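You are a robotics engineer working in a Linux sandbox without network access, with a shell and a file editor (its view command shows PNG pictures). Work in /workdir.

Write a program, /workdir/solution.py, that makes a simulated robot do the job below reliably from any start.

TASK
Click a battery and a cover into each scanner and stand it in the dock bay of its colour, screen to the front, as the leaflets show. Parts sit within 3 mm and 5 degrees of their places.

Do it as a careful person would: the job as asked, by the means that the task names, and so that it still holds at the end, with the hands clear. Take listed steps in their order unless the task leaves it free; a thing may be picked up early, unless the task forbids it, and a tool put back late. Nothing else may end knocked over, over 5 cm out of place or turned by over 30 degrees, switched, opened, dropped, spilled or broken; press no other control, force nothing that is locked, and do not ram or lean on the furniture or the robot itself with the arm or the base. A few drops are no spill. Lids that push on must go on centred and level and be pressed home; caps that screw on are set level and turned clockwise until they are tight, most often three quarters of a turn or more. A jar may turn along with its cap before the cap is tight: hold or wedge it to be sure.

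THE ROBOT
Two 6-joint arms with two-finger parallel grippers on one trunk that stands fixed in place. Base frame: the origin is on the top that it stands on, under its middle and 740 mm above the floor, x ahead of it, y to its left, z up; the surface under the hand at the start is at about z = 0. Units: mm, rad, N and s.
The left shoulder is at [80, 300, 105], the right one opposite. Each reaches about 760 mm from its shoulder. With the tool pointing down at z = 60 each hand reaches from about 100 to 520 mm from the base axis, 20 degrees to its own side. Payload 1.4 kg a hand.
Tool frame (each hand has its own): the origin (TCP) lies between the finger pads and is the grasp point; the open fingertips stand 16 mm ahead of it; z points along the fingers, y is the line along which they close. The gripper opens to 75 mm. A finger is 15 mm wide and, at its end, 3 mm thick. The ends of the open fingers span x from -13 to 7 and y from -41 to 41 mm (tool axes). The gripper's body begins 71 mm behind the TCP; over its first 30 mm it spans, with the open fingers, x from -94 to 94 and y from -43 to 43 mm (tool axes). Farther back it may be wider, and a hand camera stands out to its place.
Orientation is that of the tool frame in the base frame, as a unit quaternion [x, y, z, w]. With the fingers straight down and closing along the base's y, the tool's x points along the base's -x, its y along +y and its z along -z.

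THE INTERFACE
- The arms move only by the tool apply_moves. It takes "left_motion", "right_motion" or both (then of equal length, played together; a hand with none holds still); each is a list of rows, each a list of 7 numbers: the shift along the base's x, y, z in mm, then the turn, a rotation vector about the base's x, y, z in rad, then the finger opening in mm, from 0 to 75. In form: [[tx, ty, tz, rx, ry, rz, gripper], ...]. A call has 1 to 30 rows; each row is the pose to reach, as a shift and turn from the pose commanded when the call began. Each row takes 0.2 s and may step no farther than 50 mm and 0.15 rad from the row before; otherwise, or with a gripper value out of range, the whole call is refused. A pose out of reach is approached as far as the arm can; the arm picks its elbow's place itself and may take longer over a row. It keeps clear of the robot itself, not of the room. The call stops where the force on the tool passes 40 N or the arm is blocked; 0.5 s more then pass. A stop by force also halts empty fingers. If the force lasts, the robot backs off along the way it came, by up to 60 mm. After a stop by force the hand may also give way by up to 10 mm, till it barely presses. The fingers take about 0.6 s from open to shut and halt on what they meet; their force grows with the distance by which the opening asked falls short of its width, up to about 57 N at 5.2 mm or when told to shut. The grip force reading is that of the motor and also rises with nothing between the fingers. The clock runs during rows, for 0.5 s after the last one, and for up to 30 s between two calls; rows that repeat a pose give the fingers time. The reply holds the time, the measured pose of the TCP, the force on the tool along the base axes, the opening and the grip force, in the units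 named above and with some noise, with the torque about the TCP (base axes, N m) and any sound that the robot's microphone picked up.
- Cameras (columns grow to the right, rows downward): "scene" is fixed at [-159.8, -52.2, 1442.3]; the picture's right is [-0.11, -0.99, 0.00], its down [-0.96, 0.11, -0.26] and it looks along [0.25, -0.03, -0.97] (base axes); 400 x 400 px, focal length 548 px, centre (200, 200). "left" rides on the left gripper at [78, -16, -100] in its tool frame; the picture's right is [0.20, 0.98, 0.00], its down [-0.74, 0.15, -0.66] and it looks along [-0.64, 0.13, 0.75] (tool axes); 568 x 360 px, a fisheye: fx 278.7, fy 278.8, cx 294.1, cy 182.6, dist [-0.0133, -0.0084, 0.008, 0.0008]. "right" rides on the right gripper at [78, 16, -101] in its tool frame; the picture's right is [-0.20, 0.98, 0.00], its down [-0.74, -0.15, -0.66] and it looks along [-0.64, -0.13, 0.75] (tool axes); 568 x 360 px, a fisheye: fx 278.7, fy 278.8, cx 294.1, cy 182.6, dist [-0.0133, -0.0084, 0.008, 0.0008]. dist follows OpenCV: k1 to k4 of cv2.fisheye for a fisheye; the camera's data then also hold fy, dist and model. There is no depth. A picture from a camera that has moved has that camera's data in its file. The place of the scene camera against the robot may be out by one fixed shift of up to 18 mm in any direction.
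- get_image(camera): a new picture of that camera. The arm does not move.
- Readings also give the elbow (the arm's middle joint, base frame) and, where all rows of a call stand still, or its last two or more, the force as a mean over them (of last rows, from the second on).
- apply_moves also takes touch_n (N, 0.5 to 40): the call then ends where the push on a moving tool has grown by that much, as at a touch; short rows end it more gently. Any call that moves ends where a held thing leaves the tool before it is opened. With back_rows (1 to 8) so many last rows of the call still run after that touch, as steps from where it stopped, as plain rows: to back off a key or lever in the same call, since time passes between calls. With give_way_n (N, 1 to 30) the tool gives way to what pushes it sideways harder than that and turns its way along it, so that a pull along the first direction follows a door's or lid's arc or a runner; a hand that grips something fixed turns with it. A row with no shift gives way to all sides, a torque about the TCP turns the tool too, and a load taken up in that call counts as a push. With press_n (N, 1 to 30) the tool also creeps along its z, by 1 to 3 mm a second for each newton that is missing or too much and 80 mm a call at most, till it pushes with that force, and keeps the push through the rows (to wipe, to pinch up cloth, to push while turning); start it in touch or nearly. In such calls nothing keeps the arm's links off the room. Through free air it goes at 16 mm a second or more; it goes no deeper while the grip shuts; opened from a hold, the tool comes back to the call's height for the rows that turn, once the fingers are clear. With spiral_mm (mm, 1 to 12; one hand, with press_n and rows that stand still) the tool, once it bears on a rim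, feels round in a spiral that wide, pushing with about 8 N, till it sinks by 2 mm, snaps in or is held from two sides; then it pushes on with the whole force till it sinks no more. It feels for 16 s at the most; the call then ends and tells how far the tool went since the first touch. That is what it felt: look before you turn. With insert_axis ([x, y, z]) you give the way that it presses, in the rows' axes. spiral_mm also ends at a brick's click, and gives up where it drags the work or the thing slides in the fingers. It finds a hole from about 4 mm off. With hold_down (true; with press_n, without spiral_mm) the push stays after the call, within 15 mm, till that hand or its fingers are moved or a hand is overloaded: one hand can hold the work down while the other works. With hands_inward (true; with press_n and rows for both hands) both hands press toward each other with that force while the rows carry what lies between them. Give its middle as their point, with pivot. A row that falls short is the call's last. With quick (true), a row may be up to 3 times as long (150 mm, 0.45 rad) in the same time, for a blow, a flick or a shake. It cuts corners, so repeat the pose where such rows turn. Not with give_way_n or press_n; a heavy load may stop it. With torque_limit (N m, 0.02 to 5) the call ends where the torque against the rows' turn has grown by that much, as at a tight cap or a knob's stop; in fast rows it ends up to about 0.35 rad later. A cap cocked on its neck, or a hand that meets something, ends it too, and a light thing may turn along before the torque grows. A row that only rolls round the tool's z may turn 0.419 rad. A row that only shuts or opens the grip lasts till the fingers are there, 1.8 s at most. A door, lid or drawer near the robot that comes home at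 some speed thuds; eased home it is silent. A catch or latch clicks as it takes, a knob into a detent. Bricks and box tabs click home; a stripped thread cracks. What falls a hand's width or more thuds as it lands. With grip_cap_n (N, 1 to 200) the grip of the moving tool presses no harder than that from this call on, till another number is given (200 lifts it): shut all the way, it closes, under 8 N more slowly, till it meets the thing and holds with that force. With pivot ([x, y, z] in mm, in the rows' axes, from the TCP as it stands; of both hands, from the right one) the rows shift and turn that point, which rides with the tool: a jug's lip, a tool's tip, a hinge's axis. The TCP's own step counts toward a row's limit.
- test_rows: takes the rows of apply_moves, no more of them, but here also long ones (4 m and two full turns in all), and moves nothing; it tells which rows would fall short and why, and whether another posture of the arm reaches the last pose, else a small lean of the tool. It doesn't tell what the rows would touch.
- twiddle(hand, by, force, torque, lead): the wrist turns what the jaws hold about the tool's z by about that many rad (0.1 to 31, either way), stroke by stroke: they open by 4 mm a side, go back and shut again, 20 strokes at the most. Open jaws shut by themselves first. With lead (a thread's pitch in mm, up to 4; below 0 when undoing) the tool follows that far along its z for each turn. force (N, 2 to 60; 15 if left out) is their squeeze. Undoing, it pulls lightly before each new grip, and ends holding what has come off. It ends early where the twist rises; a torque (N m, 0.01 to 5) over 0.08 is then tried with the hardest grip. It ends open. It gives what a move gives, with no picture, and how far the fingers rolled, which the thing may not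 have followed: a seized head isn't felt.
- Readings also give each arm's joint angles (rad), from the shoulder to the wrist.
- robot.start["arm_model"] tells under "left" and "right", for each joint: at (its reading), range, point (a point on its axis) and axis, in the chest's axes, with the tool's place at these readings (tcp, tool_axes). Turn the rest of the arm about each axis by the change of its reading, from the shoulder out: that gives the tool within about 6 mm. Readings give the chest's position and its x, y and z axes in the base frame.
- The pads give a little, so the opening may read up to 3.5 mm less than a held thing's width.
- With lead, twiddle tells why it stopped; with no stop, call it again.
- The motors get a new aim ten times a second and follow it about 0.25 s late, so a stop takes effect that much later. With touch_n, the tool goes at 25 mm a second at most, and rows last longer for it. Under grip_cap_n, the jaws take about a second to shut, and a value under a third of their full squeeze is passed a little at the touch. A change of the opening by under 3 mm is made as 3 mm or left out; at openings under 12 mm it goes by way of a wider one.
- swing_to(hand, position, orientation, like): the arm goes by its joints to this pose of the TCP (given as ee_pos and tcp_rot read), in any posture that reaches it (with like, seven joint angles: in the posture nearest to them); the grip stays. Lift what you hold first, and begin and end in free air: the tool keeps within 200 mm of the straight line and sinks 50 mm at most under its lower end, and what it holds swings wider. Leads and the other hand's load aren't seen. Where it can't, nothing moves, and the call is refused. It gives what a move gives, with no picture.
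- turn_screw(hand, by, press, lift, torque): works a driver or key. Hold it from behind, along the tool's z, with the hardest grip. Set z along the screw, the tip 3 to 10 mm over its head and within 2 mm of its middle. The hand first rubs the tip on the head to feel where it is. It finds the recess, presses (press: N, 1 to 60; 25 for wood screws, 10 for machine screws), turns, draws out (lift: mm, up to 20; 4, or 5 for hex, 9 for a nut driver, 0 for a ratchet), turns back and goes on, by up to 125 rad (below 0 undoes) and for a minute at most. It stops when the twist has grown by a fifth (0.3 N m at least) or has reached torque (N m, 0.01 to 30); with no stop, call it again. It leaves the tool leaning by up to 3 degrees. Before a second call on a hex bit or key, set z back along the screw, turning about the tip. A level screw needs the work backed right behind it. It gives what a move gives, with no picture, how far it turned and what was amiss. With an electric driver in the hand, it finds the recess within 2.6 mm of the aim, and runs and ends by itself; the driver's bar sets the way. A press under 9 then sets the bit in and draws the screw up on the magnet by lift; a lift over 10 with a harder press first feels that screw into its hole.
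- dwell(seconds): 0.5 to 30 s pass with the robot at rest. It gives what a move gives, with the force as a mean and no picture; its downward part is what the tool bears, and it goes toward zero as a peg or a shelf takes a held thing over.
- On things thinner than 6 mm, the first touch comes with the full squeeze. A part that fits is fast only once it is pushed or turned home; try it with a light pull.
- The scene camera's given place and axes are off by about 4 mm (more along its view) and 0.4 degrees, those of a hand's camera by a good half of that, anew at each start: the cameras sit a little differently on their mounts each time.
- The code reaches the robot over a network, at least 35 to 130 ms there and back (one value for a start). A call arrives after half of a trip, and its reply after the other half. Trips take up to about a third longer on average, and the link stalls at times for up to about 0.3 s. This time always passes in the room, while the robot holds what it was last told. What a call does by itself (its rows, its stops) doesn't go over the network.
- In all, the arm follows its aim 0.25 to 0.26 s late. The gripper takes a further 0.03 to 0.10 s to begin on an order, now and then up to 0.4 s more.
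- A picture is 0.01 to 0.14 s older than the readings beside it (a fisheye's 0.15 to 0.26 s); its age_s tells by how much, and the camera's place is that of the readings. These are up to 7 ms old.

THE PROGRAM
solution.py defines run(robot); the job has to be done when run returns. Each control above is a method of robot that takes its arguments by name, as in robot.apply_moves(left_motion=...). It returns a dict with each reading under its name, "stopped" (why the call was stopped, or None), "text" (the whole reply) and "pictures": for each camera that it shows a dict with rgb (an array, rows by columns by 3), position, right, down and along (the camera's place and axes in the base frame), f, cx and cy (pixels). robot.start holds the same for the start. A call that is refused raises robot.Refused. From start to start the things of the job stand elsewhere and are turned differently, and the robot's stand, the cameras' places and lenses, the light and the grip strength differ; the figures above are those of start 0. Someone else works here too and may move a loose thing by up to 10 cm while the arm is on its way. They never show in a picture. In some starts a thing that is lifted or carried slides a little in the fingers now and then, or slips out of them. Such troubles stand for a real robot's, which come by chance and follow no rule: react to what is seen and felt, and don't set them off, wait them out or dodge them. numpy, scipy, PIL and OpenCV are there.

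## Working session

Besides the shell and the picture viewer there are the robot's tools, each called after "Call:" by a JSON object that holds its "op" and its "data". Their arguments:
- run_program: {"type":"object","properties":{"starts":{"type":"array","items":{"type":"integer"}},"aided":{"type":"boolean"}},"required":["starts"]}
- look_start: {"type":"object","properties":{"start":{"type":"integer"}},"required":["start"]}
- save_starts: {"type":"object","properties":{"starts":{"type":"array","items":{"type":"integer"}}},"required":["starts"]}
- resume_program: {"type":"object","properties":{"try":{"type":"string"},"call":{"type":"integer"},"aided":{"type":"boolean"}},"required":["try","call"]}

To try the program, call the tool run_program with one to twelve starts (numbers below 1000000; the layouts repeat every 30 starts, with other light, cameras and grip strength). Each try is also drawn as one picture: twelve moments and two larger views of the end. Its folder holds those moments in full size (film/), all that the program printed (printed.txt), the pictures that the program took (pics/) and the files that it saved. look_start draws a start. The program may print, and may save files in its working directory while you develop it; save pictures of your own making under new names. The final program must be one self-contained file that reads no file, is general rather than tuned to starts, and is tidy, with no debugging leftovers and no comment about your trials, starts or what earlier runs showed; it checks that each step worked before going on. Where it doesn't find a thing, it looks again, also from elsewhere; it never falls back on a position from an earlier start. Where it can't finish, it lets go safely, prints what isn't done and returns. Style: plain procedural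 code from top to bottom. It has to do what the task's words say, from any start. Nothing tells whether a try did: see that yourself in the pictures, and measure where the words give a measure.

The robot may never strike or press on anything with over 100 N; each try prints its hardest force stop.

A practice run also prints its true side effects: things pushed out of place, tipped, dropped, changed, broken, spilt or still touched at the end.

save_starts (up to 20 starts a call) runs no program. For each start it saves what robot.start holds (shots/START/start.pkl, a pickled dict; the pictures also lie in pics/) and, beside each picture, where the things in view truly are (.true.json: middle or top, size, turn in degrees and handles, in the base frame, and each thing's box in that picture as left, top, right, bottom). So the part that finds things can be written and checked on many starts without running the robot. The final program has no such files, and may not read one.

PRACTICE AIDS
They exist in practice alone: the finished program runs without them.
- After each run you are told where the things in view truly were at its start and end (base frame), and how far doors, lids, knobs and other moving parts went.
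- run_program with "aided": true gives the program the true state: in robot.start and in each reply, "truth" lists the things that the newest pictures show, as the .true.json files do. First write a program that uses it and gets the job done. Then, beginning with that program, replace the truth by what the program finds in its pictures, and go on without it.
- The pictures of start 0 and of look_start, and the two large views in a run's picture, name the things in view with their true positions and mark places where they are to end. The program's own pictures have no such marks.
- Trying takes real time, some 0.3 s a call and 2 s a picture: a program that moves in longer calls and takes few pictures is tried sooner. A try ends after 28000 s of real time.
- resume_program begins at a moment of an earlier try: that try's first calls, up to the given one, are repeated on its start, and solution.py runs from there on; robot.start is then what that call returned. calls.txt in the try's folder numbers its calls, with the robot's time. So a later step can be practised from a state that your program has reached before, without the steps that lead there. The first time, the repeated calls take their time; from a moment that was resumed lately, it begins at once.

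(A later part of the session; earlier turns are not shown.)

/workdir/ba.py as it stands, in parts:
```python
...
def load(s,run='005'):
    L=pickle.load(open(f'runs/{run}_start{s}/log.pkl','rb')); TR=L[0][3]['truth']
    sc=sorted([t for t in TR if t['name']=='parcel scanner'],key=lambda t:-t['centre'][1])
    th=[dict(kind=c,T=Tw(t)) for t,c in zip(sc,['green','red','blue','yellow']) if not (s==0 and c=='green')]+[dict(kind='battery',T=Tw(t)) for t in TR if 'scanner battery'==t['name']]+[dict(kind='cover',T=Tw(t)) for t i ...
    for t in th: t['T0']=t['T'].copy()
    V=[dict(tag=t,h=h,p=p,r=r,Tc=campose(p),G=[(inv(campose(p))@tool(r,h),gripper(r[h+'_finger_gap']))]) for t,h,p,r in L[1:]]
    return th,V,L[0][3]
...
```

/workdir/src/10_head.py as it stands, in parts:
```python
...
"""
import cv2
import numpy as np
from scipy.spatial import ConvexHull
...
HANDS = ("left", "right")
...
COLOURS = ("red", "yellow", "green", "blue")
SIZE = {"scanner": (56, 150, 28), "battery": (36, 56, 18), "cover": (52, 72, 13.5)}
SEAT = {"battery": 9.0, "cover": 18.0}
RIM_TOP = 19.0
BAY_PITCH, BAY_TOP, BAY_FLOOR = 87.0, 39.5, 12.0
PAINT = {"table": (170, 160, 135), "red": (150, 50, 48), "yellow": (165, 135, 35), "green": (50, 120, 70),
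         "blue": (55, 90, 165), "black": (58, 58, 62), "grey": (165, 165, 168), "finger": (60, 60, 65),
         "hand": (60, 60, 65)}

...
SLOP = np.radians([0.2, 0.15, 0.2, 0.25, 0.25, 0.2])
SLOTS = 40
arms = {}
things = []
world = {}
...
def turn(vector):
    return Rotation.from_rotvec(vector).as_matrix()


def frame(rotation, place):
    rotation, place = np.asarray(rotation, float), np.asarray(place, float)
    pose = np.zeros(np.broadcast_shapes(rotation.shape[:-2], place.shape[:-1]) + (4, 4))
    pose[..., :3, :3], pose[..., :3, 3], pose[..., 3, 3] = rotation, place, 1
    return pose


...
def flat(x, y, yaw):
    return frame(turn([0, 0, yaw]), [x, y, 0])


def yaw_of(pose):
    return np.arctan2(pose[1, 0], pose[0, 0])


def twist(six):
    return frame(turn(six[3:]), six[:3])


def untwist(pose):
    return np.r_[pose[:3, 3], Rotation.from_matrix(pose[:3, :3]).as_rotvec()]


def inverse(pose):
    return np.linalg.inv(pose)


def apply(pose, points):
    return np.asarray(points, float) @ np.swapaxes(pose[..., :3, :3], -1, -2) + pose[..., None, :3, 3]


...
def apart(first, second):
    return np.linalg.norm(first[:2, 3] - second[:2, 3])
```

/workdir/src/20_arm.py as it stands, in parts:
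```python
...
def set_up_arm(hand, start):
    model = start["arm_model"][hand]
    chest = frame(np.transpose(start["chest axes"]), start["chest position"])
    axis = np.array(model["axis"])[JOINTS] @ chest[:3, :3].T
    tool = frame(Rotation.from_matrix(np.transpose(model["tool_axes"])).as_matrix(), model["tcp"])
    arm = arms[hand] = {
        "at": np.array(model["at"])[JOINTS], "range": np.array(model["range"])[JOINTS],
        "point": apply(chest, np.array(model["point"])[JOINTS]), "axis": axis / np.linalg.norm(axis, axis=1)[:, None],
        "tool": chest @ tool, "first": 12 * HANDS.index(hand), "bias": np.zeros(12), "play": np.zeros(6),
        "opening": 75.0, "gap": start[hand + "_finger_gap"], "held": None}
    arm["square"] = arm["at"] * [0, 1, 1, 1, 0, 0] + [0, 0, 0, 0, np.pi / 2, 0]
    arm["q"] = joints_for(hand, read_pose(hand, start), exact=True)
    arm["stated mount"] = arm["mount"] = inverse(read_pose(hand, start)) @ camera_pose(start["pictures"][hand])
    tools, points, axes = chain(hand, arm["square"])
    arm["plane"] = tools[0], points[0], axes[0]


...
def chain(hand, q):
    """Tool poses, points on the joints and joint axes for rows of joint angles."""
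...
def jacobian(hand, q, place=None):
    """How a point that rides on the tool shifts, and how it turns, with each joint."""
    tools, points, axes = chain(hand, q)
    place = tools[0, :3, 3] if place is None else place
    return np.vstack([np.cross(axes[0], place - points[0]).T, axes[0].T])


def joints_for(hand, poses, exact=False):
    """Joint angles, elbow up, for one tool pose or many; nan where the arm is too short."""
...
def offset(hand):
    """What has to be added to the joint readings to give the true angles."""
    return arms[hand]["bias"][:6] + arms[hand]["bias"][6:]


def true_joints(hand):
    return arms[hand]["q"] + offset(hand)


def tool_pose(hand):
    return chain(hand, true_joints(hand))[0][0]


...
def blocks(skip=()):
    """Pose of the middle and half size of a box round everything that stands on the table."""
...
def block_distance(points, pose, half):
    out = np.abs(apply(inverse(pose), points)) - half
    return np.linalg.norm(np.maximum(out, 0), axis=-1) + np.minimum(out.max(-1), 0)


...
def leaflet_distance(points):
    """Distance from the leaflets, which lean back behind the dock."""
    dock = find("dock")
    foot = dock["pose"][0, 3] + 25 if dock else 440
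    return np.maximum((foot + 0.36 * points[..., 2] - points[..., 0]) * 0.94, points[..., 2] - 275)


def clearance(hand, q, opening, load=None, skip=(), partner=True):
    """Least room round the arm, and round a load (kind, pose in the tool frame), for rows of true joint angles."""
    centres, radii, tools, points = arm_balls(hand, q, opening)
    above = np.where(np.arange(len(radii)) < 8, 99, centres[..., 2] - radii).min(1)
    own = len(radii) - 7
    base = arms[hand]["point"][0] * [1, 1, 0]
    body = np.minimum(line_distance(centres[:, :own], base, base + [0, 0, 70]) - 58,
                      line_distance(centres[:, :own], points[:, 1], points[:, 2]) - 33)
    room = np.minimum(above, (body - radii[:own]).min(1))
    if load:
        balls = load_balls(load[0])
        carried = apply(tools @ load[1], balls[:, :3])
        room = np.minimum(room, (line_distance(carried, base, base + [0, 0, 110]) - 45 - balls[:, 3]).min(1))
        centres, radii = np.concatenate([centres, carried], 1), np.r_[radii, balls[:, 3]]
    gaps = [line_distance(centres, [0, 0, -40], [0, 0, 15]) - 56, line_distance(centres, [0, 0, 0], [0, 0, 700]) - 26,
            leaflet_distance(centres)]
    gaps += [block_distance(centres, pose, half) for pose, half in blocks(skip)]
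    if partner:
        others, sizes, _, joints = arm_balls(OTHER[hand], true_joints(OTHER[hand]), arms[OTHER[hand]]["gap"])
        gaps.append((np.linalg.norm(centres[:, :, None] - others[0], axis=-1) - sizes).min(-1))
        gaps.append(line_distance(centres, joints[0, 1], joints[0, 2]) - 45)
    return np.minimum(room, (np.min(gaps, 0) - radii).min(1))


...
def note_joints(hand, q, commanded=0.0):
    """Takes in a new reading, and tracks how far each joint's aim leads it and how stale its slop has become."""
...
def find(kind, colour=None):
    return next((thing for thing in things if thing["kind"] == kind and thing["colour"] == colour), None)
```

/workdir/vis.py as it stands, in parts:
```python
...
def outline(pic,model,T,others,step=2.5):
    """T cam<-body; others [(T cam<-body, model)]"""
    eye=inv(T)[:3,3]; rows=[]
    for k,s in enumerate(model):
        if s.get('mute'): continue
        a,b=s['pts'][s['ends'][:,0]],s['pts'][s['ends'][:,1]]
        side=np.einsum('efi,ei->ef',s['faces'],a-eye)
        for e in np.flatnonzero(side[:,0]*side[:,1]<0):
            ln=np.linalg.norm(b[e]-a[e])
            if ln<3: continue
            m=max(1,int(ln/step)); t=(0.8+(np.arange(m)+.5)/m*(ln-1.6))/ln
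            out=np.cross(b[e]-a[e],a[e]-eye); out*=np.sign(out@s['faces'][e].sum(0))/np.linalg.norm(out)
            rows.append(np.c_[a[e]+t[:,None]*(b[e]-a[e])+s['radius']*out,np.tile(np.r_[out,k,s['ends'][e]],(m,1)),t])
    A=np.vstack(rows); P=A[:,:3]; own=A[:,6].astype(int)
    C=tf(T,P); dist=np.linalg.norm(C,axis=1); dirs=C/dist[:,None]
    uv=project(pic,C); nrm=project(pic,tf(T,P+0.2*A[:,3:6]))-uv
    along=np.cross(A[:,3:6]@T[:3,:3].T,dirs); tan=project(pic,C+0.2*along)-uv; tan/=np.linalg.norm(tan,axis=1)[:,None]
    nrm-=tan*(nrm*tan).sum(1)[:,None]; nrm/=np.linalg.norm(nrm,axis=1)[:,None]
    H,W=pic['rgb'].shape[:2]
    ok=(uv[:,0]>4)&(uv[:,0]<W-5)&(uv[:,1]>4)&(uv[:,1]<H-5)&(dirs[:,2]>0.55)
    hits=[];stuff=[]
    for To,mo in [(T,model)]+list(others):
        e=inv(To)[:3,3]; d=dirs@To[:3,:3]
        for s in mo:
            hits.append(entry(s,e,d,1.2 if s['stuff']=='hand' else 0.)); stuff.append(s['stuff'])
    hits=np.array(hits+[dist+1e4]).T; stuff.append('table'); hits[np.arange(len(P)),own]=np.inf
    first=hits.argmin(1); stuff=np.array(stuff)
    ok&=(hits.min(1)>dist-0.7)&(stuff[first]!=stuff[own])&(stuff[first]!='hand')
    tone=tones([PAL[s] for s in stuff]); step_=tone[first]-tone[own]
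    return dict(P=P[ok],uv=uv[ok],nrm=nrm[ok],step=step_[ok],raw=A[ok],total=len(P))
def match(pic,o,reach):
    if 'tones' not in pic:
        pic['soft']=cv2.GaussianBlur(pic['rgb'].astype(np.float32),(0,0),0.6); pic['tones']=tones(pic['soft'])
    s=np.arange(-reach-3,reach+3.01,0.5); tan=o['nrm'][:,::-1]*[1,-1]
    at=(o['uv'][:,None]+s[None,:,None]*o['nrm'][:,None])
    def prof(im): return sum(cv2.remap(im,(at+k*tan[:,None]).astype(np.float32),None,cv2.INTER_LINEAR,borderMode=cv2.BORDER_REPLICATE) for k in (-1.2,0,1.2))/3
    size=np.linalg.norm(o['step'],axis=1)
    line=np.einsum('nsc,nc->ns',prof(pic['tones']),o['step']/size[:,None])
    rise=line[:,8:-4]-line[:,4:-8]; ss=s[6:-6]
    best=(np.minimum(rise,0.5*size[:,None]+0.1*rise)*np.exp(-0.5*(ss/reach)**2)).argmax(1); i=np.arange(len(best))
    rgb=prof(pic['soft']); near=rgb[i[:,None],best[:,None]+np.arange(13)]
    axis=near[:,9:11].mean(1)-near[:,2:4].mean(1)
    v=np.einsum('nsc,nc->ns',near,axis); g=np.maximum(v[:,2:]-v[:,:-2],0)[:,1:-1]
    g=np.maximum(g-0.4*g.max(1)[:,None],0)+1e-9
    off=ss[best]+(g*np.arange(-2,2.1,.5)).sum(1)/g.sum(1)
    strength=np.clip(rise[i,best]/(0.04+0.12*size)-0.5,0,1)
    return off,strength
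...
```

```bash
cd /workdir && cat > src/30_cam.py <<'E'
# ---------------------------------------------------------------- shapes

def solid(points, stuff, radius=0.0):
    """A convex piece of one colour whose edges are rounded by a radius."""
    points = np.array(points, float)
    hull = ConvexHull(points)
    normals = hull.equations[:, :3]
    edges = np.array([(corners[k - 1], corners[k - 2], face, other)
                      for face, (corners, near) in enumerate(zip(hull.simplices, hull.neighbors))
                      for k, other in enumerate(near) if other > face and normals[face] @ normals[other] < 0.9999])
    planes = np.unique(normals.round(5) + 0.0, axis=0)
    if radius:
        bevels = normals[edges[:, 2]] + normals[edges[:, 3]]
        planes = np.vstack([planes, bevels / np.linalg.norm(bevels, axis=1)[:, None]])
    return {"ends": points[edges[:, :2]], "faces": normals[edges[:, 2:]], "planes": planes,
            "levels": (points @ planes.T).max(0) + radius, "stuff": stuff, "radius": radius}


def prism(corners, low, high, stuff):
    return solid([(x, y, z) for z in (low, high) for x, y in corners], stuff)


def box(xs, ys, zs, stuff, radius=0.0):
    inset = np.array([radius, -radius])
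    return solid([(x, y, z) for x in xs + inset for y in ys + inset for z in zs + inset], stuff, radius)


@lru_cache(None)
def shape(kind, colour=None, covered=False):
    if kind == "scanner":
        back = ((-26.05, 26.05), (-36, 36), (18, 31.5)) if covered else ((-22.6, 22.6), (-32.6, 32.6), (18, 18.9))
        return [box((-27.85, 27.85), (-74.8, 74.8), (0, 18), colour, 2.9), box(*back, "black"),
                box((-25, 25), (45.9, 74.6), (12, 28), colour, 4.5)]
    if kind == "battery":
        return [prism([(-17.6, -27.7), (17.6, -27.7), (17.6, 15.6), (5.3, 27.7), (-17.6, 27.7)], 0, 17.9, "grey"),
                prism([(-7.65, 6.14), (4.65, 6.14), (-1.5, 13.16)], 17.9, 18, "black"),
                box((-11.1, 7.8), (-21.7, -16), (17.9, 18), "print")]
    if kind == "cover":
        return [box((-26.05, 26.05), (-36, 36), (0, 13.3), "black")]
    bays = [box((bay_x(name) - 36.5, bay_x(name) + 36.5), (-15.9, 15.9), (11.4, BAY_TOP), name) for name in COLOURS]
    return bays + [box((-179.3, 179.3), (-31.9, 34.6), (0, 11.4), "black")]


def shape_of(thing):
    return shape(thing["kind"], thing["colour"], bool(thing.get("cover")))


def bay_x(colour):
    return (COLOURS.index(colour) - 1.5) * BAY_PITCH


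@lru_cache(64)
def hand_shape(gap, stuff):
    """The fingers as the camera sees them, for a fit ("finger") or with all that hides the view ("hand")."""
    tip = [(x, y, 17.05) for x in (6.1, -7.2) for y in (0, 2)]
    knee = [(6.1, 0, -11.1), (6.1, 7, -11.1), (-28.5, 0, -11.1), (-28.5, 2, -11.1)]
    root = [(6.1, 24, -52), (6.1, 0, -52), (-48.8, 0, -40), (-48.8, 2, -40)]
    pieces, body = [tip + knee, knee + root], []
    if stuff == "hand":
        pieces.append(root + [(x, y, z) for x, z in ((6.1, -64), (-100, -56)) for y in (0, 24)])
        body = [box((-94, 8), (-66, 66), (-230, -62), stuff), box((8, 60), (-30, 30), (-125, -95), stuff)]
    return [solid([(x, s * (y + gap / 2 + 0.57), z) for x, y, z in piece], stuff)
            for s in (-1, 1) for piece in pieces] + body


def entry(piece, eye, directions):
    """How far rays run till they enter a convex piece."""
    gap = piece["levels"] + (1.5 if piece["stuff"] == "hand" else 0) - piece["planes"] @ eye
    rate = directions @ piece["planes"].T
    run = gap / np.where(np.abs(rate) < 1e-9, 1e-9, rate)
    enters, leaves = np.where(rate < 0, run, -np.inf).max(1), np.where(rate >= 0, run, np.inf).min(1)
    return np.where((enters < leaves) & (leaves > 0), enters, np.inf)


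# ---------------------------------------------------------------- cameras

def camera_pose(picture):
    axes = np.transpose([picture["right"], picture["down"], picture["along"]])
    return frame(Rotation.from_matrix(axes).as_matrix(), picture["position"])


def eye_pose(hand):
    return tool_pose(hand) @ arms[hand]["mount"]


def project(lens, points):
    """Pixels of points in the camera's frame."""
    aside = np.hypot(points[..., 0], points[..., 1]) + 1e-9
    angle = np.arctan2(aside, points[..., 2])
    scale = angle * np.polyval(np.r_[lens["dist"][::-1], 1], angle ** 2) / aside
    return np.stack([lens["cx"] + lens["f"] * scale * points[..., 0], lens["cy"] + lens["fy"] * scale * points[..., 1]], -1)


def in_picture(lens, points, border=4):
    pixels = project(lens, points)
    inside = (pixels > border) & (pixels < np.array(lens["rgb"].shape[1::-1]) - 1 - border)
    return inside.all(-1) & (points[..., 2] > 0.55 * np.linalg.norm(points, axis=-1))


def tones(rgb):
    """Brightness, redness and blueness, all logarithmic."""
    level = np.log(np.asarray(rgb, np.float32) + np.float32(12))
    return np.stack([level.mean(-1), 2 * (level[..., 0] - level[..., 1]), 2 * (level[..., 2] - level[..., 1])], -1)


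def sample(image, pixels):
    return cv2.remap(image, pixels.astype(np.float32), None, cv2.INTER_LINEAR, borderMode=cv2.BORDER_REPLICATE)


def take_picture(hand):
    picture = world["robot"].get_image(camera=hand)["pictures"][hand]
    note_joints(hand, joints_for(hand, camera_pose(picture) @ inverse(arms[hand]["stated mount"]), exact=True))
    soft = cv2.GaussianBlur(picture["rgb"].astype(np.float32), (0, 0), 0.6)
    return dict(picture, hand=hand, soft=soft, tones=tones(soft))


# ---------------------------------------------------------------- fitting outlines

def outline(picture, pieces, pose, others):
    """Points on the visible outline of a shape at a pose in the camera's frame, with the step in tone across each.

    others holds the poses and shapes of what may stand in front of it or behind it.
    """
    eye, rows = inverse(pose)[:3, 3], []
    for number, piece in enumerate(pieces):
        facing = np.einsum("efi,ei->ef", piece["faces"], piece["ends"][:, 0] - eye)
        for edge in np.flatnonzero(facing[:, 0] * facing[:, 1] < 0):
            first, last = piece["ends"][edge]
            length = np.linalg.norm(last - first)
            count = int(length / 2.5)
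            along = (0.8 + (np.arange(count) + 0.5) / max(count, 1) * (length - 1.6)) / length
            out = np.cross(last - first, first - eye)
            out *= np.sign(out @ piece["faces"][edge].sum(0)) / np.linalg.norm(out)
            rows.append(np.c_[first + along[:, None] * (last - first) + piece["radius"] * out,
                              np.tile(np.r_[out, number], (count, 1))])
    rows = np.vstack(rows)
    points, out, owner = rows[:, :3], rows[:, 3:6] @ pose[:3, :3].T, rows[:, 6].astype(int)
    seen = apply(pose, points)
    distance = np.linalg.norm(seen, axis=1)
    rays, pixels = seen / distance[:, None], project(picture, seen)
    tangent = project(picture, seen + 0.2 * np.cross(out, rays)) - pixels
    normal = tangent[:, ::-1] * [1, -1] / np.linalg.norm(tangent, axis=1)[:, None]
    normal *= np.sign(((project(picture, seen + 0.2 * out) - pixels) * normal).sum(1))[:, None]
    hits, stuff = [], []
    for place, parts in [(pose, pieces)] + others:
        hits += [entry(piece, inverse(place)[:3, 3], rays @ place[:3, :3]) for piece in parts]
        stuff += [piece["stuff"] for piece in parts]
    hits, stuff = np.transpose(hits + [distance + 1e4]), np.array(stuff + ["table"])
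    hits[np.arange(len(hits)), owner] = np.inf
    behind, own = hits.argmin(1), hits[:, :len(pieces)]
    exposed = (own.min(1) > distance - 0.7) & ((behind >= len(pieces)) | (stuff[behind] != stuff[owner]))
    tone = tones([PAINT[name] for name in stuff])
    step = tone[behind] - tone[owner]
    good = exposed & in_picture(picture, seen) & (hits.min(1) > distance - 0.7) & (stuff[behind] != "hand")
    good &= np.linalg.norm(step, axis=1) > 0.1
    return {"points": points[good], "pixels": pixels[good], "normal": normal[good], "step": step[good],
            "share": good.sum() / exposed.sum()}


def match(picture, edges, reach):
    """For each point of an outline, how far out the picture's edge lies, and how clear it is (0 to 1)."""
    offsets = np.arange(-reach - 3, reach + 3.01, 0.5)
    normal = edges["normal"][:, None]
    across = edges["pixels"][:, None] + offsets[:, None] * normal
    tone, colour = [np.mean([sample(picture[layer], across + aside * normal[..., ::-1] * [1, -1])
                             for aside in (-1.2, 0, 1.2)], 0) for layer in ("tones", "soft")]
    size = np.linalg.norm(edges["step"], axis=1)[:, None]
    profile = np.einsum("nsc,nc->ns", tone, edges["step"] / size)
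    rise, offsets = profile[:, 8:-4] - profile[:, 4:-8], offsets[6:-6]
    best = (np.minimum(rise, 0.5 * size + 0.1 * rise) * np.exp(-0.5 * (offsets / reach) ** 2)).argmax(1)
    index = np.arange(len(best))
    near = colour[index[:, None], best[:, None] + np.arange(13)]
    profile = np.einsum("nsc,nc->ns", near, near[:, 9:11].mean(1) - near[:, 2:4].mean(1))
    slope = np.maximum(profile[:, 3:-1] - profile[:, 1:-3], 0)
    slope = np.maximum(slope - 0.4 * slope.max(1)[:, None], 0) + 1e-9
    clear = np.clip(rise[index, best] / (0.04 + 0.12 * size[:, 0]) - 0.5, 0, 1)
    return offsets[best] + slope @ np.arange(-2, 2.1, 0.5) / slope.sum(1), clear


def fit(picture, pieces, expected, spread, others, guess=None, reaches=(10, 6, 3, 2)):
    """Fits a shape's pose in the camera's frame, given where it is expected and the covariance of that."""
    pose, prior = expected if guess is None else guess, np.linalg.inv(spread)
    for reach in reaches:
        edges = outline(picture, pieces, pose, others)
        if len(edges["points"]) < 10:
            return {"pose": pose, "quality": 0.0, "share": 0.0, "information": np.zeros((6, 6))}
        points, normal = edges["points"], edges["normal"]
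        offsets, clear = match(picture, edges, reach)
        goal = edges["pixels"] + offsets[:, None] * normal
        for scale in (0.8, 0.4, 0.25, 0.2):
            seen = apply(pose, points)
            pixels = project(picture, seen)
            rates = ((project(picture, seen + 0.01 * pose[:3, :3].T[:, None]) - pixels) * normal).sum(-1).T / 0.01
            rates = np.c_[rates, np.cross(points, rates)]
            miss = ((goal - pixels) * normal).sum(1)
            weight = clear / (1 + (miss / (scale * reach)) ** 2) ** 2 / (0.5 * reach) ** 2
            information = rates.T @ (rates * weight[:, None])
            pull = rates.T @ (weight * miss) + prior @ untwist(inverse(pose) @ expected)
            pose = pose @ twist(np.linalg.solve(information + prior, pull))
    return {"pose": pose, "quality": (clear * (np.abs(miss) < 1)).mean(), "share": edges["share"],
            "information": information}


def surroundings(picture, thing=None, own_hand=True):
    """Poses in the camera's frame, and shapes, of the hands and of the things near one thing."""
    hand = picture["hand"]
    to_eye = inverse(eye_pose(hand))
    found = [(to_eye @ tool_pose(name), hand_shape(round(arms[name]["gap"], 1), "hand")[:7 if name == hand else 8])
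             for name in HANDS if name != hand or own_hand]
    for other in things:
        span = 330 if thing is None or "dock" in (thing["kind"], other["kind"]) else 200
        if other is not thing and apart(other["pose"], thing["pose"] if thing else tool_pose(hand)) < span:
            found.append((to_eye @ other["pose"], shape_of(other)))
    return found


def fit_mount(picture):
    """Learns from the fingers' outline how the camera sits on the hand."""
    arm = arms[picture["hand"]]
    found = fit(picture, hand_shape(round(arm["gap"], 1), "finger"), inverse(arm["mount"]), arm["mount spread"],
                surroundings(picture, own_hand=False))
    if found["quality"] > 0.6:
        arm["mount"] = inverse(found["pose"])
        arm["mount spread"] = np.linalg.inv(np.linalg.inv(arm["mount spread"]) + 0.3 * found["information"])


E
cat > src/40_look.py <<'E'
# ---------------------------------------------------------------- keeping track

def slot_of(thing):
    return 24 + 3 * thing["slot"] + np.arange(3)


def loosen(thing, place, angle, afresh=False):
    """Makes a thing's place and turn on the table less certain."""
    rows = slot_of(thing)
    if afresh:
        world["spread"][rows] = world["spread"][:, rows] = 0
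    world["spread"][rows, rows] += np.square([place, place, angle])


def new_thing(kind, colour, pose):
    free = min(set(range(SLOTS)) - {thing["slot"] for thing in things})
    thing = {"kind": kind, "colour": colour, "pose": pose, "hand": None, "slot": free}
    loosen(thing, 40, 0.5, afresh=True)
    return thing


def forget(thing):
    things[:] = [other for other in things if other is not thing]


def prediction(hand, thing):
    """A thing's pose in a camera's frame, how that depends on all that is estimated, and its covariance."""
    pose, links = thing["pose"], np.zeros((6, len(world["spread"])))
    own_axes = np.kron(np.eye(2), pose[:3, :3].T)
    for name, sign in ((hand, -1), (thing["hand"], 1)):
        if name:
            rates = sign * own_axes @ jacobian(name, true_joints(name), pose[:3, 3])
            links[:, arms[name]["first"]:][:, :12] += np.tile(rates, 2)
    noise = np.diag(np.square([0.1, 0.1, 0.15, 0.002, 0.002, 0.001]))
    if thing["hand"]:
        noise = thing["grip spread"]
    else:
        links[:, slot_of(thing)] = own_axes[:, [0, 1, 5]]
    return inverse(eye_pose(hand)) @ pose, links, links @ world["spread"] @ links.T + noise


def correct(change):
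    for hand in HANDS:
        arms[hand]["bias"] += change[arms[hand]["first"]:][:12]
    for thing in things:
        if thing["hand"]:
            thing["pose"] = tool_pose(thing["hand"]) @ thing["grip"]
        else:
            x, y, yaw = change[slot_of(thing)]
            thing["pose"] = frame(turn([0, 0, yaw]) @ thing["pose"][:3, :3], thing["pose"][:3, 3] + [x, y, 0])


def try_fit(picture, thing, guess=None):
    expected, links, spread = prediction(picture["hand"], thing)
    found = fit(picture, shape_of(thing), expected, spread, surroundings(picture, thing), guess)
    miss = untwist(inverse(expected) @ found["pose"])
    return dict(found, miss=miss, links=links, spread=spread, surprise=miss @ np.linalg.solve(spread, miss))


def convincing(found, share=0.35):
    return found["quality"] > 0.62 and found["share"] > share and found["surprise"] < 45


def take_in(thing, found):
    """Kalman update of the joints' offsets and of all places with one fit."""
    prior = np.linalg.inv(found["spread"])
    gain = world["spread"] @ found["links"].T @ prior
    world["spread"] -= gain @ (found["spread"] - np.linalg.inv(prior + found["information"])) @ gain.T
    correct(gain @ found["miss"])
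    thing["seen"] = world["looks"]


# ---------------------------------------------------------------- finding things

def top_view(picture, height, grain):
    """Tones, less the table's, of a level plane as seen from above: x, y, the tones and where they are known."""
    eye = eye_pose(picture["hand"])
    x, y = np.meshgrid(np.arange(-20, 540, grain), eye[1, 3] + np.arange(-400, 400, grain), indexing="ij")
    points = np.stack([x, y, np.full(x.shape, height)], -1)
    seen = apply(inverse(eye), points)
    known = in_picture(picture, seen, 1) & (np.linalg.norm(seen, axis=-1) < 2.3 * (eye[2, 3] - height))
    for place, pieces in blinds(picture):
        for piece in pieces:
            known[known] = entry(piece, inverse(place)[:3, 3], seen[known] @ place[:3, :3]) > 1
    tone = sample(picture["tones"], project(picture, seen))
    plain = tone[known & (x > 100) & (x < 440) & (y < wall_y())]
    if len(plain) < 200:
        return x, y, tone, known & False
    middle = np.median(plain, 0)
    plain = plain[(plain[:, 0] >= middle[0]) & (np.linalg.norm(plain[:, 1:] - middle[1:], axis=1) < 0.5)]
    return x, y, tone - (np.median(plain, 0) if len(plain) else middle), known


def blinds(picture):
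    """What the picture's own hand, and what it holds, hide."""
    arm = arms[picture["hand"]]
    found = [(inverse(arm["mount"]), hand_shape(round(arm["gap"], 1), "hand")[:7])]
    return found + ([(inverse(arm["mount"]) @ arm["held"]["grip"], shape_of(arm["held"]))] if arm["held"] else [])


def likeness(tone, stuff):
    """From 0 to 1, how much tones, less the table's, look like this stuff."""
    strength = np.hypot(tone[..., 1], tone[..., 2])
    if stuff == "black":
        return np.clip((-0.3 - tone[..., 0]) / 0.2, 0, 1) * np.clip((1.1 - strength) / 0.3, 0, 1)
    if stuff == "grey":
        return np.clip((tone[..., 2] - 0.1) / 0.15, 0, 1) * np.clip((1.0 - strength) / 0.2, 0, 1)
    hue = (tones(PAINT[stuff]) - tones(PAINT["table"]))[1:]
    return np.clip((3 * tone[..., 1:] @ hue / np.linalg.norm(hue) - 2 * strength - 0.4) / 0.3, 0, 1)


def templates(kind, colour, x, y):
    """For points in a thing's own frame: each stuff, where it has to be, and where it must not be."""
    def within(across, along, middle=0.0):
        return (np.abs(x - middle) < across) & (np.abs(y) < along)

    if kind == "dock":
        return [(name, within(36, 16, bay_x(name)), within(56, 45, bay_x(name)) & ~within(42, 30, bay_x(name)))
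                for name in COLOURS]
    across, along = np.divide(SIZE[kind][:2], 2)
    body, ring = within(across - 1, along - 1), within(across + 16, along + 16) & ~within(across + 4, along + 4)
    if kind == "scanner":
        return [(colour, body & ~within(25, 36), ring | within(16, 26))]
    return [("black" if kind == "cover" else "grey", body, ring)]


def candidates(view, kind, colour):
    """The best matches (x, y, yaw) of a thing's template in a top view."""
    x, y, tone, known = view
    grain = x[1, 0] - x[0, 0]
    size = int((190 if kind == "dock" else np.hypot(*SIZE[kind][:2]) / 2 + 18) / grain)
    dx, dy = np.meshgrid(*[np.arange(-size, size + 1) * grain] * 2, indexing="ij")
    maps = {stuff: (likeness(tone, stuff) * known).astype(np.float32) for stuff, _, _ in templates(kind, colour, dx, dy)}
    if sum(layer.sum() for layer in maps.values()) * grain ** 2 < 900:
        return []
    yaws = np.radians(np.arange(-105, -74, 5) if kind == "dock" else np.arange(0, 180, 10))
    scores = []
    for yaw in yaws:
        parts = templates(kind, colour, dx * np.cos(yaw) + dy * np.sin(yaw), dy * np.cos(yaw) - dx * np.sin(yaw))
        scores.append(np.mean([cv2.filter2D(maps[stuff], -1, yes / yes.sum() - no / no.sum(), borderType=cv2.BORDER_CONSTANT)
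                               for stuff, yes, no in parts], 0))
    best, turned, found = np.max(scores, 0), np.argmax(scores, 0), []
    while len(found) < (7 if kind in SEAT else 2) and best.max() > (0.2 if kind == "dock" else 0.4):
        at = np.unravel_index(best.argmax(), best.shape)
        found.append((x[at], y[at], yaws[turned[at]]))
        best[np.hypot(x - x[at], y - y[at]) < 40] = 0
    return found


def taken(pose):
    """Whether a place lies on something that this look has already found."""
    others = [thing for thing in things if thing.get("seen") != world["looks"] and not thing.get("docked")]
    return any(block_distance(pose[None, :3, 3] + [0, 0, 8], *block)[0] < 8 for block in blocks(others))


def adopt(picture, kind, colour, seen):
    """Fits a candidate, given in the camera's frame, either way round. Takes it in as a known thing or a new one."""
    pose = eye_pose(picture["hand"]) @ seen
    fresh = new_thing(kind, colour, flat(*pose[:2, 3], yaw_of(pose)))
    if taken(fresh["pose"]):
        return
    stale = [thing for thing in things if (thing["kind"], thing["colour"]) == (kind, colour) and not thing["hand"]
             and thing.get("seen") != world["looks"]]
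    stale = sorted(stale, key=lambda thing: apart(thing["pose"], pose))[:1]
    kept, tries = list(things), []
    for thing in stale:
        forget(thing)
    for yaw in (0, np.pi) if kind in ("scanner", "battery") else (0,):
        tries.append(try_fit(picture, dict(fresh, pose=fresh["pose"] @ flat(0, 0, yaw), cover=colour and any(
            thing.get("cover") for thing in stale))))
    things[:] = kept
    best = max(tries, key=lambda found: found["quality"])
    if not convincing(best, 0.3 if kind == "dock" else 0.6):
        return
    for thing in stale:
        for yaw in (0, np.pi) if kind == "cover" else (0,):
            found = try_fit(picture, thing, best["pose"] @ flat(0, 0, yaw))
            if convincing(found):
                return take_in(thing, found)
    pose = eye_pose(picture["hand"]) @ best["pose"]
    fresh["pose"] = flat(*pose[:2, 3], yaw_of(pose))
    if stale and (kind not in SEAT or apart(stale[0]["pose"], pose) < 35):
        fresh = stale[0]
        fresh["pose"] = flat(*pose[:2, 3], yaw_of(pose))
        loosen(fresh, 40, 0.5, afresh=True)
    else:
        things.append(fresh)
    take_in(fresh, try_fit(picture, fresh, best["pose"]))


def recheck(picture, thing):
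    """Fits a known thing where it is expected. Returns the fit, or None where that is no use."""
    expected, _, spread = prediction(picture["hand"], thing)
    reach = 190 if thing["kind"] == "dock" else SIZE[thing["kind"]][1] / 2
    ends = apply(expected, np.array([[0, 0, 0], [1, 0, 0], [-1, 0, 0], [0, 1, 0], [0, -1, 0]]) * reach)
    if np.trace(spread[:3, :3]) > 150 or not (in_picture(picture, ends) & (np.linalg.norm(ends, axis=1) < 420)).any():
        return None
    found = try_fit(picture, thing)
    if convincing(found):
        take_in(thing, found)
    return found


def look_around(hand):
    """Takes a picture, checks all known things in it and finds new or moved ones."""
    picture = take_picture(hand)
    world["looks"] += 1
    if not arms[hand]["held"] and arms[hand]["gap"] > 40:
        fit_mount(picture)
    for kind, colour in [("scanner", colour) for colour in COLOURS] + [("dock", None), ("cover", None), ("battery", None)]:
        known = [thing for thing in things if (thing["kind"], thing["colour"]) == (kind, colour)]
        fits = [None if thing["hand"] or thing.get("docked") else recheck(picture, thing) for thing in known]
        settled = any(thing["hand"] or thing.get("docked") or thing.get("seen") == world["looks"] for thing in known)
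        if kind in SEAT or not settled:
            to_eye = inverse(eye_pose(hand))
            view = top_view(picture, {"scanner": 12, "dock": 30, "cover": 7, "battery": 12}[kind], 3.0)
            for x, y, yaw in candidates(view, kind, colour):
                adopt(picture, kind, colour, to_eye @ flat(x, y, yaw))
        for thing, found in zip(known, fits):
            if kind in SEAT and found and found["share"] > 0.8 and found["quality"] < 0.4 and thing["seen"] != world["looks"]:
                forget(thing)
    return picture


E
python3 - <<'E'
import re
p='/workdir/src/10_head.py'; s=open(p).read()
s=s.replace('import cv2\n','from functools import lru_cache\n\nimport cv2\n')
s=s.replace('SEAT = {"battery": 9.0','SEAT = {"battery": 10.0')
s=s.replace('"grey": (165, 165, 168), "finger": (60, 60, 65),\n         "hand": (60, 60, 65)}','"grey": (165, 165, 168), "print": (105, 105, 108),\n         "finger": (60, 60, 65), "hand": (60, 60, 65)}')
open(p,'w').write(s)
p='/workdir/src/20_arm.py'; s=open(p).read()
s=s.replace('''def clearance(''','''def wall_y():
    """How far left the arms may go: the bench stands against a wall."""
    dock = find("dock")
    return max(dock["pose"][1, 3] + 570, 415) if dock else 415


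def clearance(''')
s=s.replace('''            leaflet_distance(centres)]''','''            leaflet_distance(centres), wall_y() - centres[..., 1]]''')
s=s.replace('''    tools, points, axes = chain(hand, arm["square"])
''','''    arm["mount spread"] = np.diag(np.square([2, 2, 2, 0.003, 0.003, 0.003]))
    rows = arm["first"] + np.arange(12)
    world["spread"][rows, rows] = np.r_[np.full(6, 0.033), SLOP] ** 2
    tools, points, axes = chain(hand, arm["square"])
''')
open(p,'w').write(s)
E
cat > off.py <<'E'
"""offline helpers"""
import glob,pickle,json,sys,time
exec(''.join(open(f).read() for f in sorted(glob.glob('/workdir/src/*.py'))))
np.set_printoptions(precision=2,suppress=True,linewidth=170)
def truth(s):
    T=[]
    for c in ('scene','left','right'):
        for t in json.load(open(f'/workdir/shots/{s%30}/pics/000_{c}.true.json'))['things']:
            k={'parcel scanner':'scanner','scanner battery':'battery','battery cover':'cover'}.get(t['name'])
            if k and not any(np.allclose(t['centre'],u[1]) for u in T): T.append((k,np.array(t['centre']),t['yaw']))
    return T
def overlay(picture,scale=2,only=None):
    im=cv2.resize((255*(picture['rgb']/255.)**.7).astype(np.uint8),None,fx=scale,fy=scale,interpolation=cv2.INTER_CUBIC)
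    for t in things:
        o=outline(picture,shape_of(t),inverse(eye_pose(picture['hand']))@t['pose'],surroundings(picture,t))
        if len(o['points'])==0: continue
        f,q=match(picture,o,2)
        for uv,f,q in zip(o['pixels'],f,q):
            cv2.circle(im,tuple(((uv+.5)*scale*4-2).astype(int)),4,(0,255,0) if abs(f)<0.7 and q>.5 else (255,255,0) if abs(f)<1.3 and q>.5 else (255,0,255),-1,cv2.LINE_AA,2)
    return np.ascontiguousarray(im[::-1,::-1,::-1])
def tile(ims,cols,out):
    ims=list(ims)
    while len(ims)%cols: ims.append(ims[0]*0)
    cv2.imwrite(out,np.vstack([np.hstack(ims[r:r+cols]) for r in range(0,len(ims),cols)]))
E
cat > tmp/t3.py <<'E'
exec(open('/workdir/off.py').read())
class R:
    def get_image(self,camera): return {'pictures':{camera:self.p}}
for s in map(int,sys.argv[1:]):
    L=pickle.load(open(f'runs/008_start{s}/log.pkl','rb')); st=pickle.load(open(f'shots/{s}/start.pkl','rb'))
    things.clear(); r=R(); world.update(robot=r,spread=np.zeros((24+3*SLOTS,)*2),looks=0)
    for h in HANDS: set_up_arm(h,st)
    ims=[]
    for _,h,p,gap in L[1:][::-1]:
        r.p=p; arms[h]['gap']=gap; t=time.time(); pic=look_around(h)
        print(h,round(time.time()-t,2),len(things),[ (t['colour'] or t['kind'])[:3] for t in things if t['seen']==world['looks']],np.degrees(offset(h)))
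        ims.append(overlay(pic,1))
        note_joints(h,arms[h]['q']*0+[0,0.4,1.3,1.3,1.57,0])
    tile(ims,3,'tmp/a.png')
    T=truth(s)
    for t in things:
        c=[(np.linalg.norm(t['pose'][:2,3]-u[1][:2]),u) for u in T if u[0]==t['kind']]
        d,u=min(c,key=lambda a:a[0]) if c else (0,(0,np.zeros(3),0))
        print(' ',t['kind'],t['colour'],t['pose'][:2,3]-u[1][:2],round((np.degrees(yaw_of(t['pose']))-u[2]+180)%360-180,1))
    print([untwist(arms[h]['mount']@inverse(arms[h]['stated mount']))[:3] for h in HANDS])
E
python3 tmp/t3.py 2
```

```text
right 1.54 6 ['red', 'yel', 'gre', 'blu', 'doc', 'cov'] [-0.01 -0.02  0.12  4.44  0.81 -0.31]
right 0.62 7 ['red', 'gre', 'blu', 'doc', 'bat'] [-0.33 -0.71  1.5   3.4   0.15 -2.45]
right 0.64 9 ['red', 'yel', 'blu', 'doc', 'cov', 'cov'] [-0.55 -0.23  0.48  3.64 -0.1  -3.19]
right 0.85 10 ['yel', 'cov', 'cov', 'cov', 'cov'] [-0.46  0.15  0.4   3.22  0.2  -3.6 ]
right 0.85 10 ['cov', 'cov', 'cov', 'cov'] [-0.21  0.07  0.41  3.22  0.03 -3.76]
right 1.01 10 ['red', 'yel', 'blu', 'doc', 'cov', 'cov'] [-0.49 -0.07  0.61  3.56  0.02 -3.68]
left 0.91 12 ['red', 'gre', 'blu', 'doc', 'bat', 'bat'] [ 1.38 -1.58  1.29  0.81  0.38 -2.29]
left 0.6 12 ['red', 'gre', 'blu', 'doc', 'bat', 'bat'] [ 1.37  0.76 -0.55  0.06 -0.06 -2.97]
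left 0.8 12 ['gre', 'bat', 'bat', 'bat'] [ 1.11  0.28 -0.18  0.42 -0.36 -2.79]
left 0.83 12 [] [ 1.21  0.25 -0.28  0.45 -0.07 -2.97]
left 0.8 12 [] [ 1.21  0.25 -0.28  0.45 -0.07 -2.97]
left 0.71 12 ['gre', 'doc', 'bat', 'bat'] [ 1.33  0.06 -0.11  0.69 -0.29 -2.99]
  scanner red [-10.28  -3.74] -1.5
  scanner yellow [-14.57  -6.29] -0.9
  scanner green [-7.08 -3.7 ] -1.5
  scanner blue [-12.62  -6.09] -1.6
  dock None [ 442.6 -120.7] -91.3
  cover None [-19.44  -5.87] 178.5
  battery None [-5.6  -3.07] -1.3
  cover None [-15.85  -2.67] 178.9
  cover None [-16.49  -4.2 ] 178.8
  cover None [-17.85  -2.43] 179.0
  battery None [-4.31 -8.47] -1.7
  battery None [-2.61 -8.02] -1.6
[array([-1.92,  3.34, -0.69]), array([ 0.52, -0.01, -1.88])]
```

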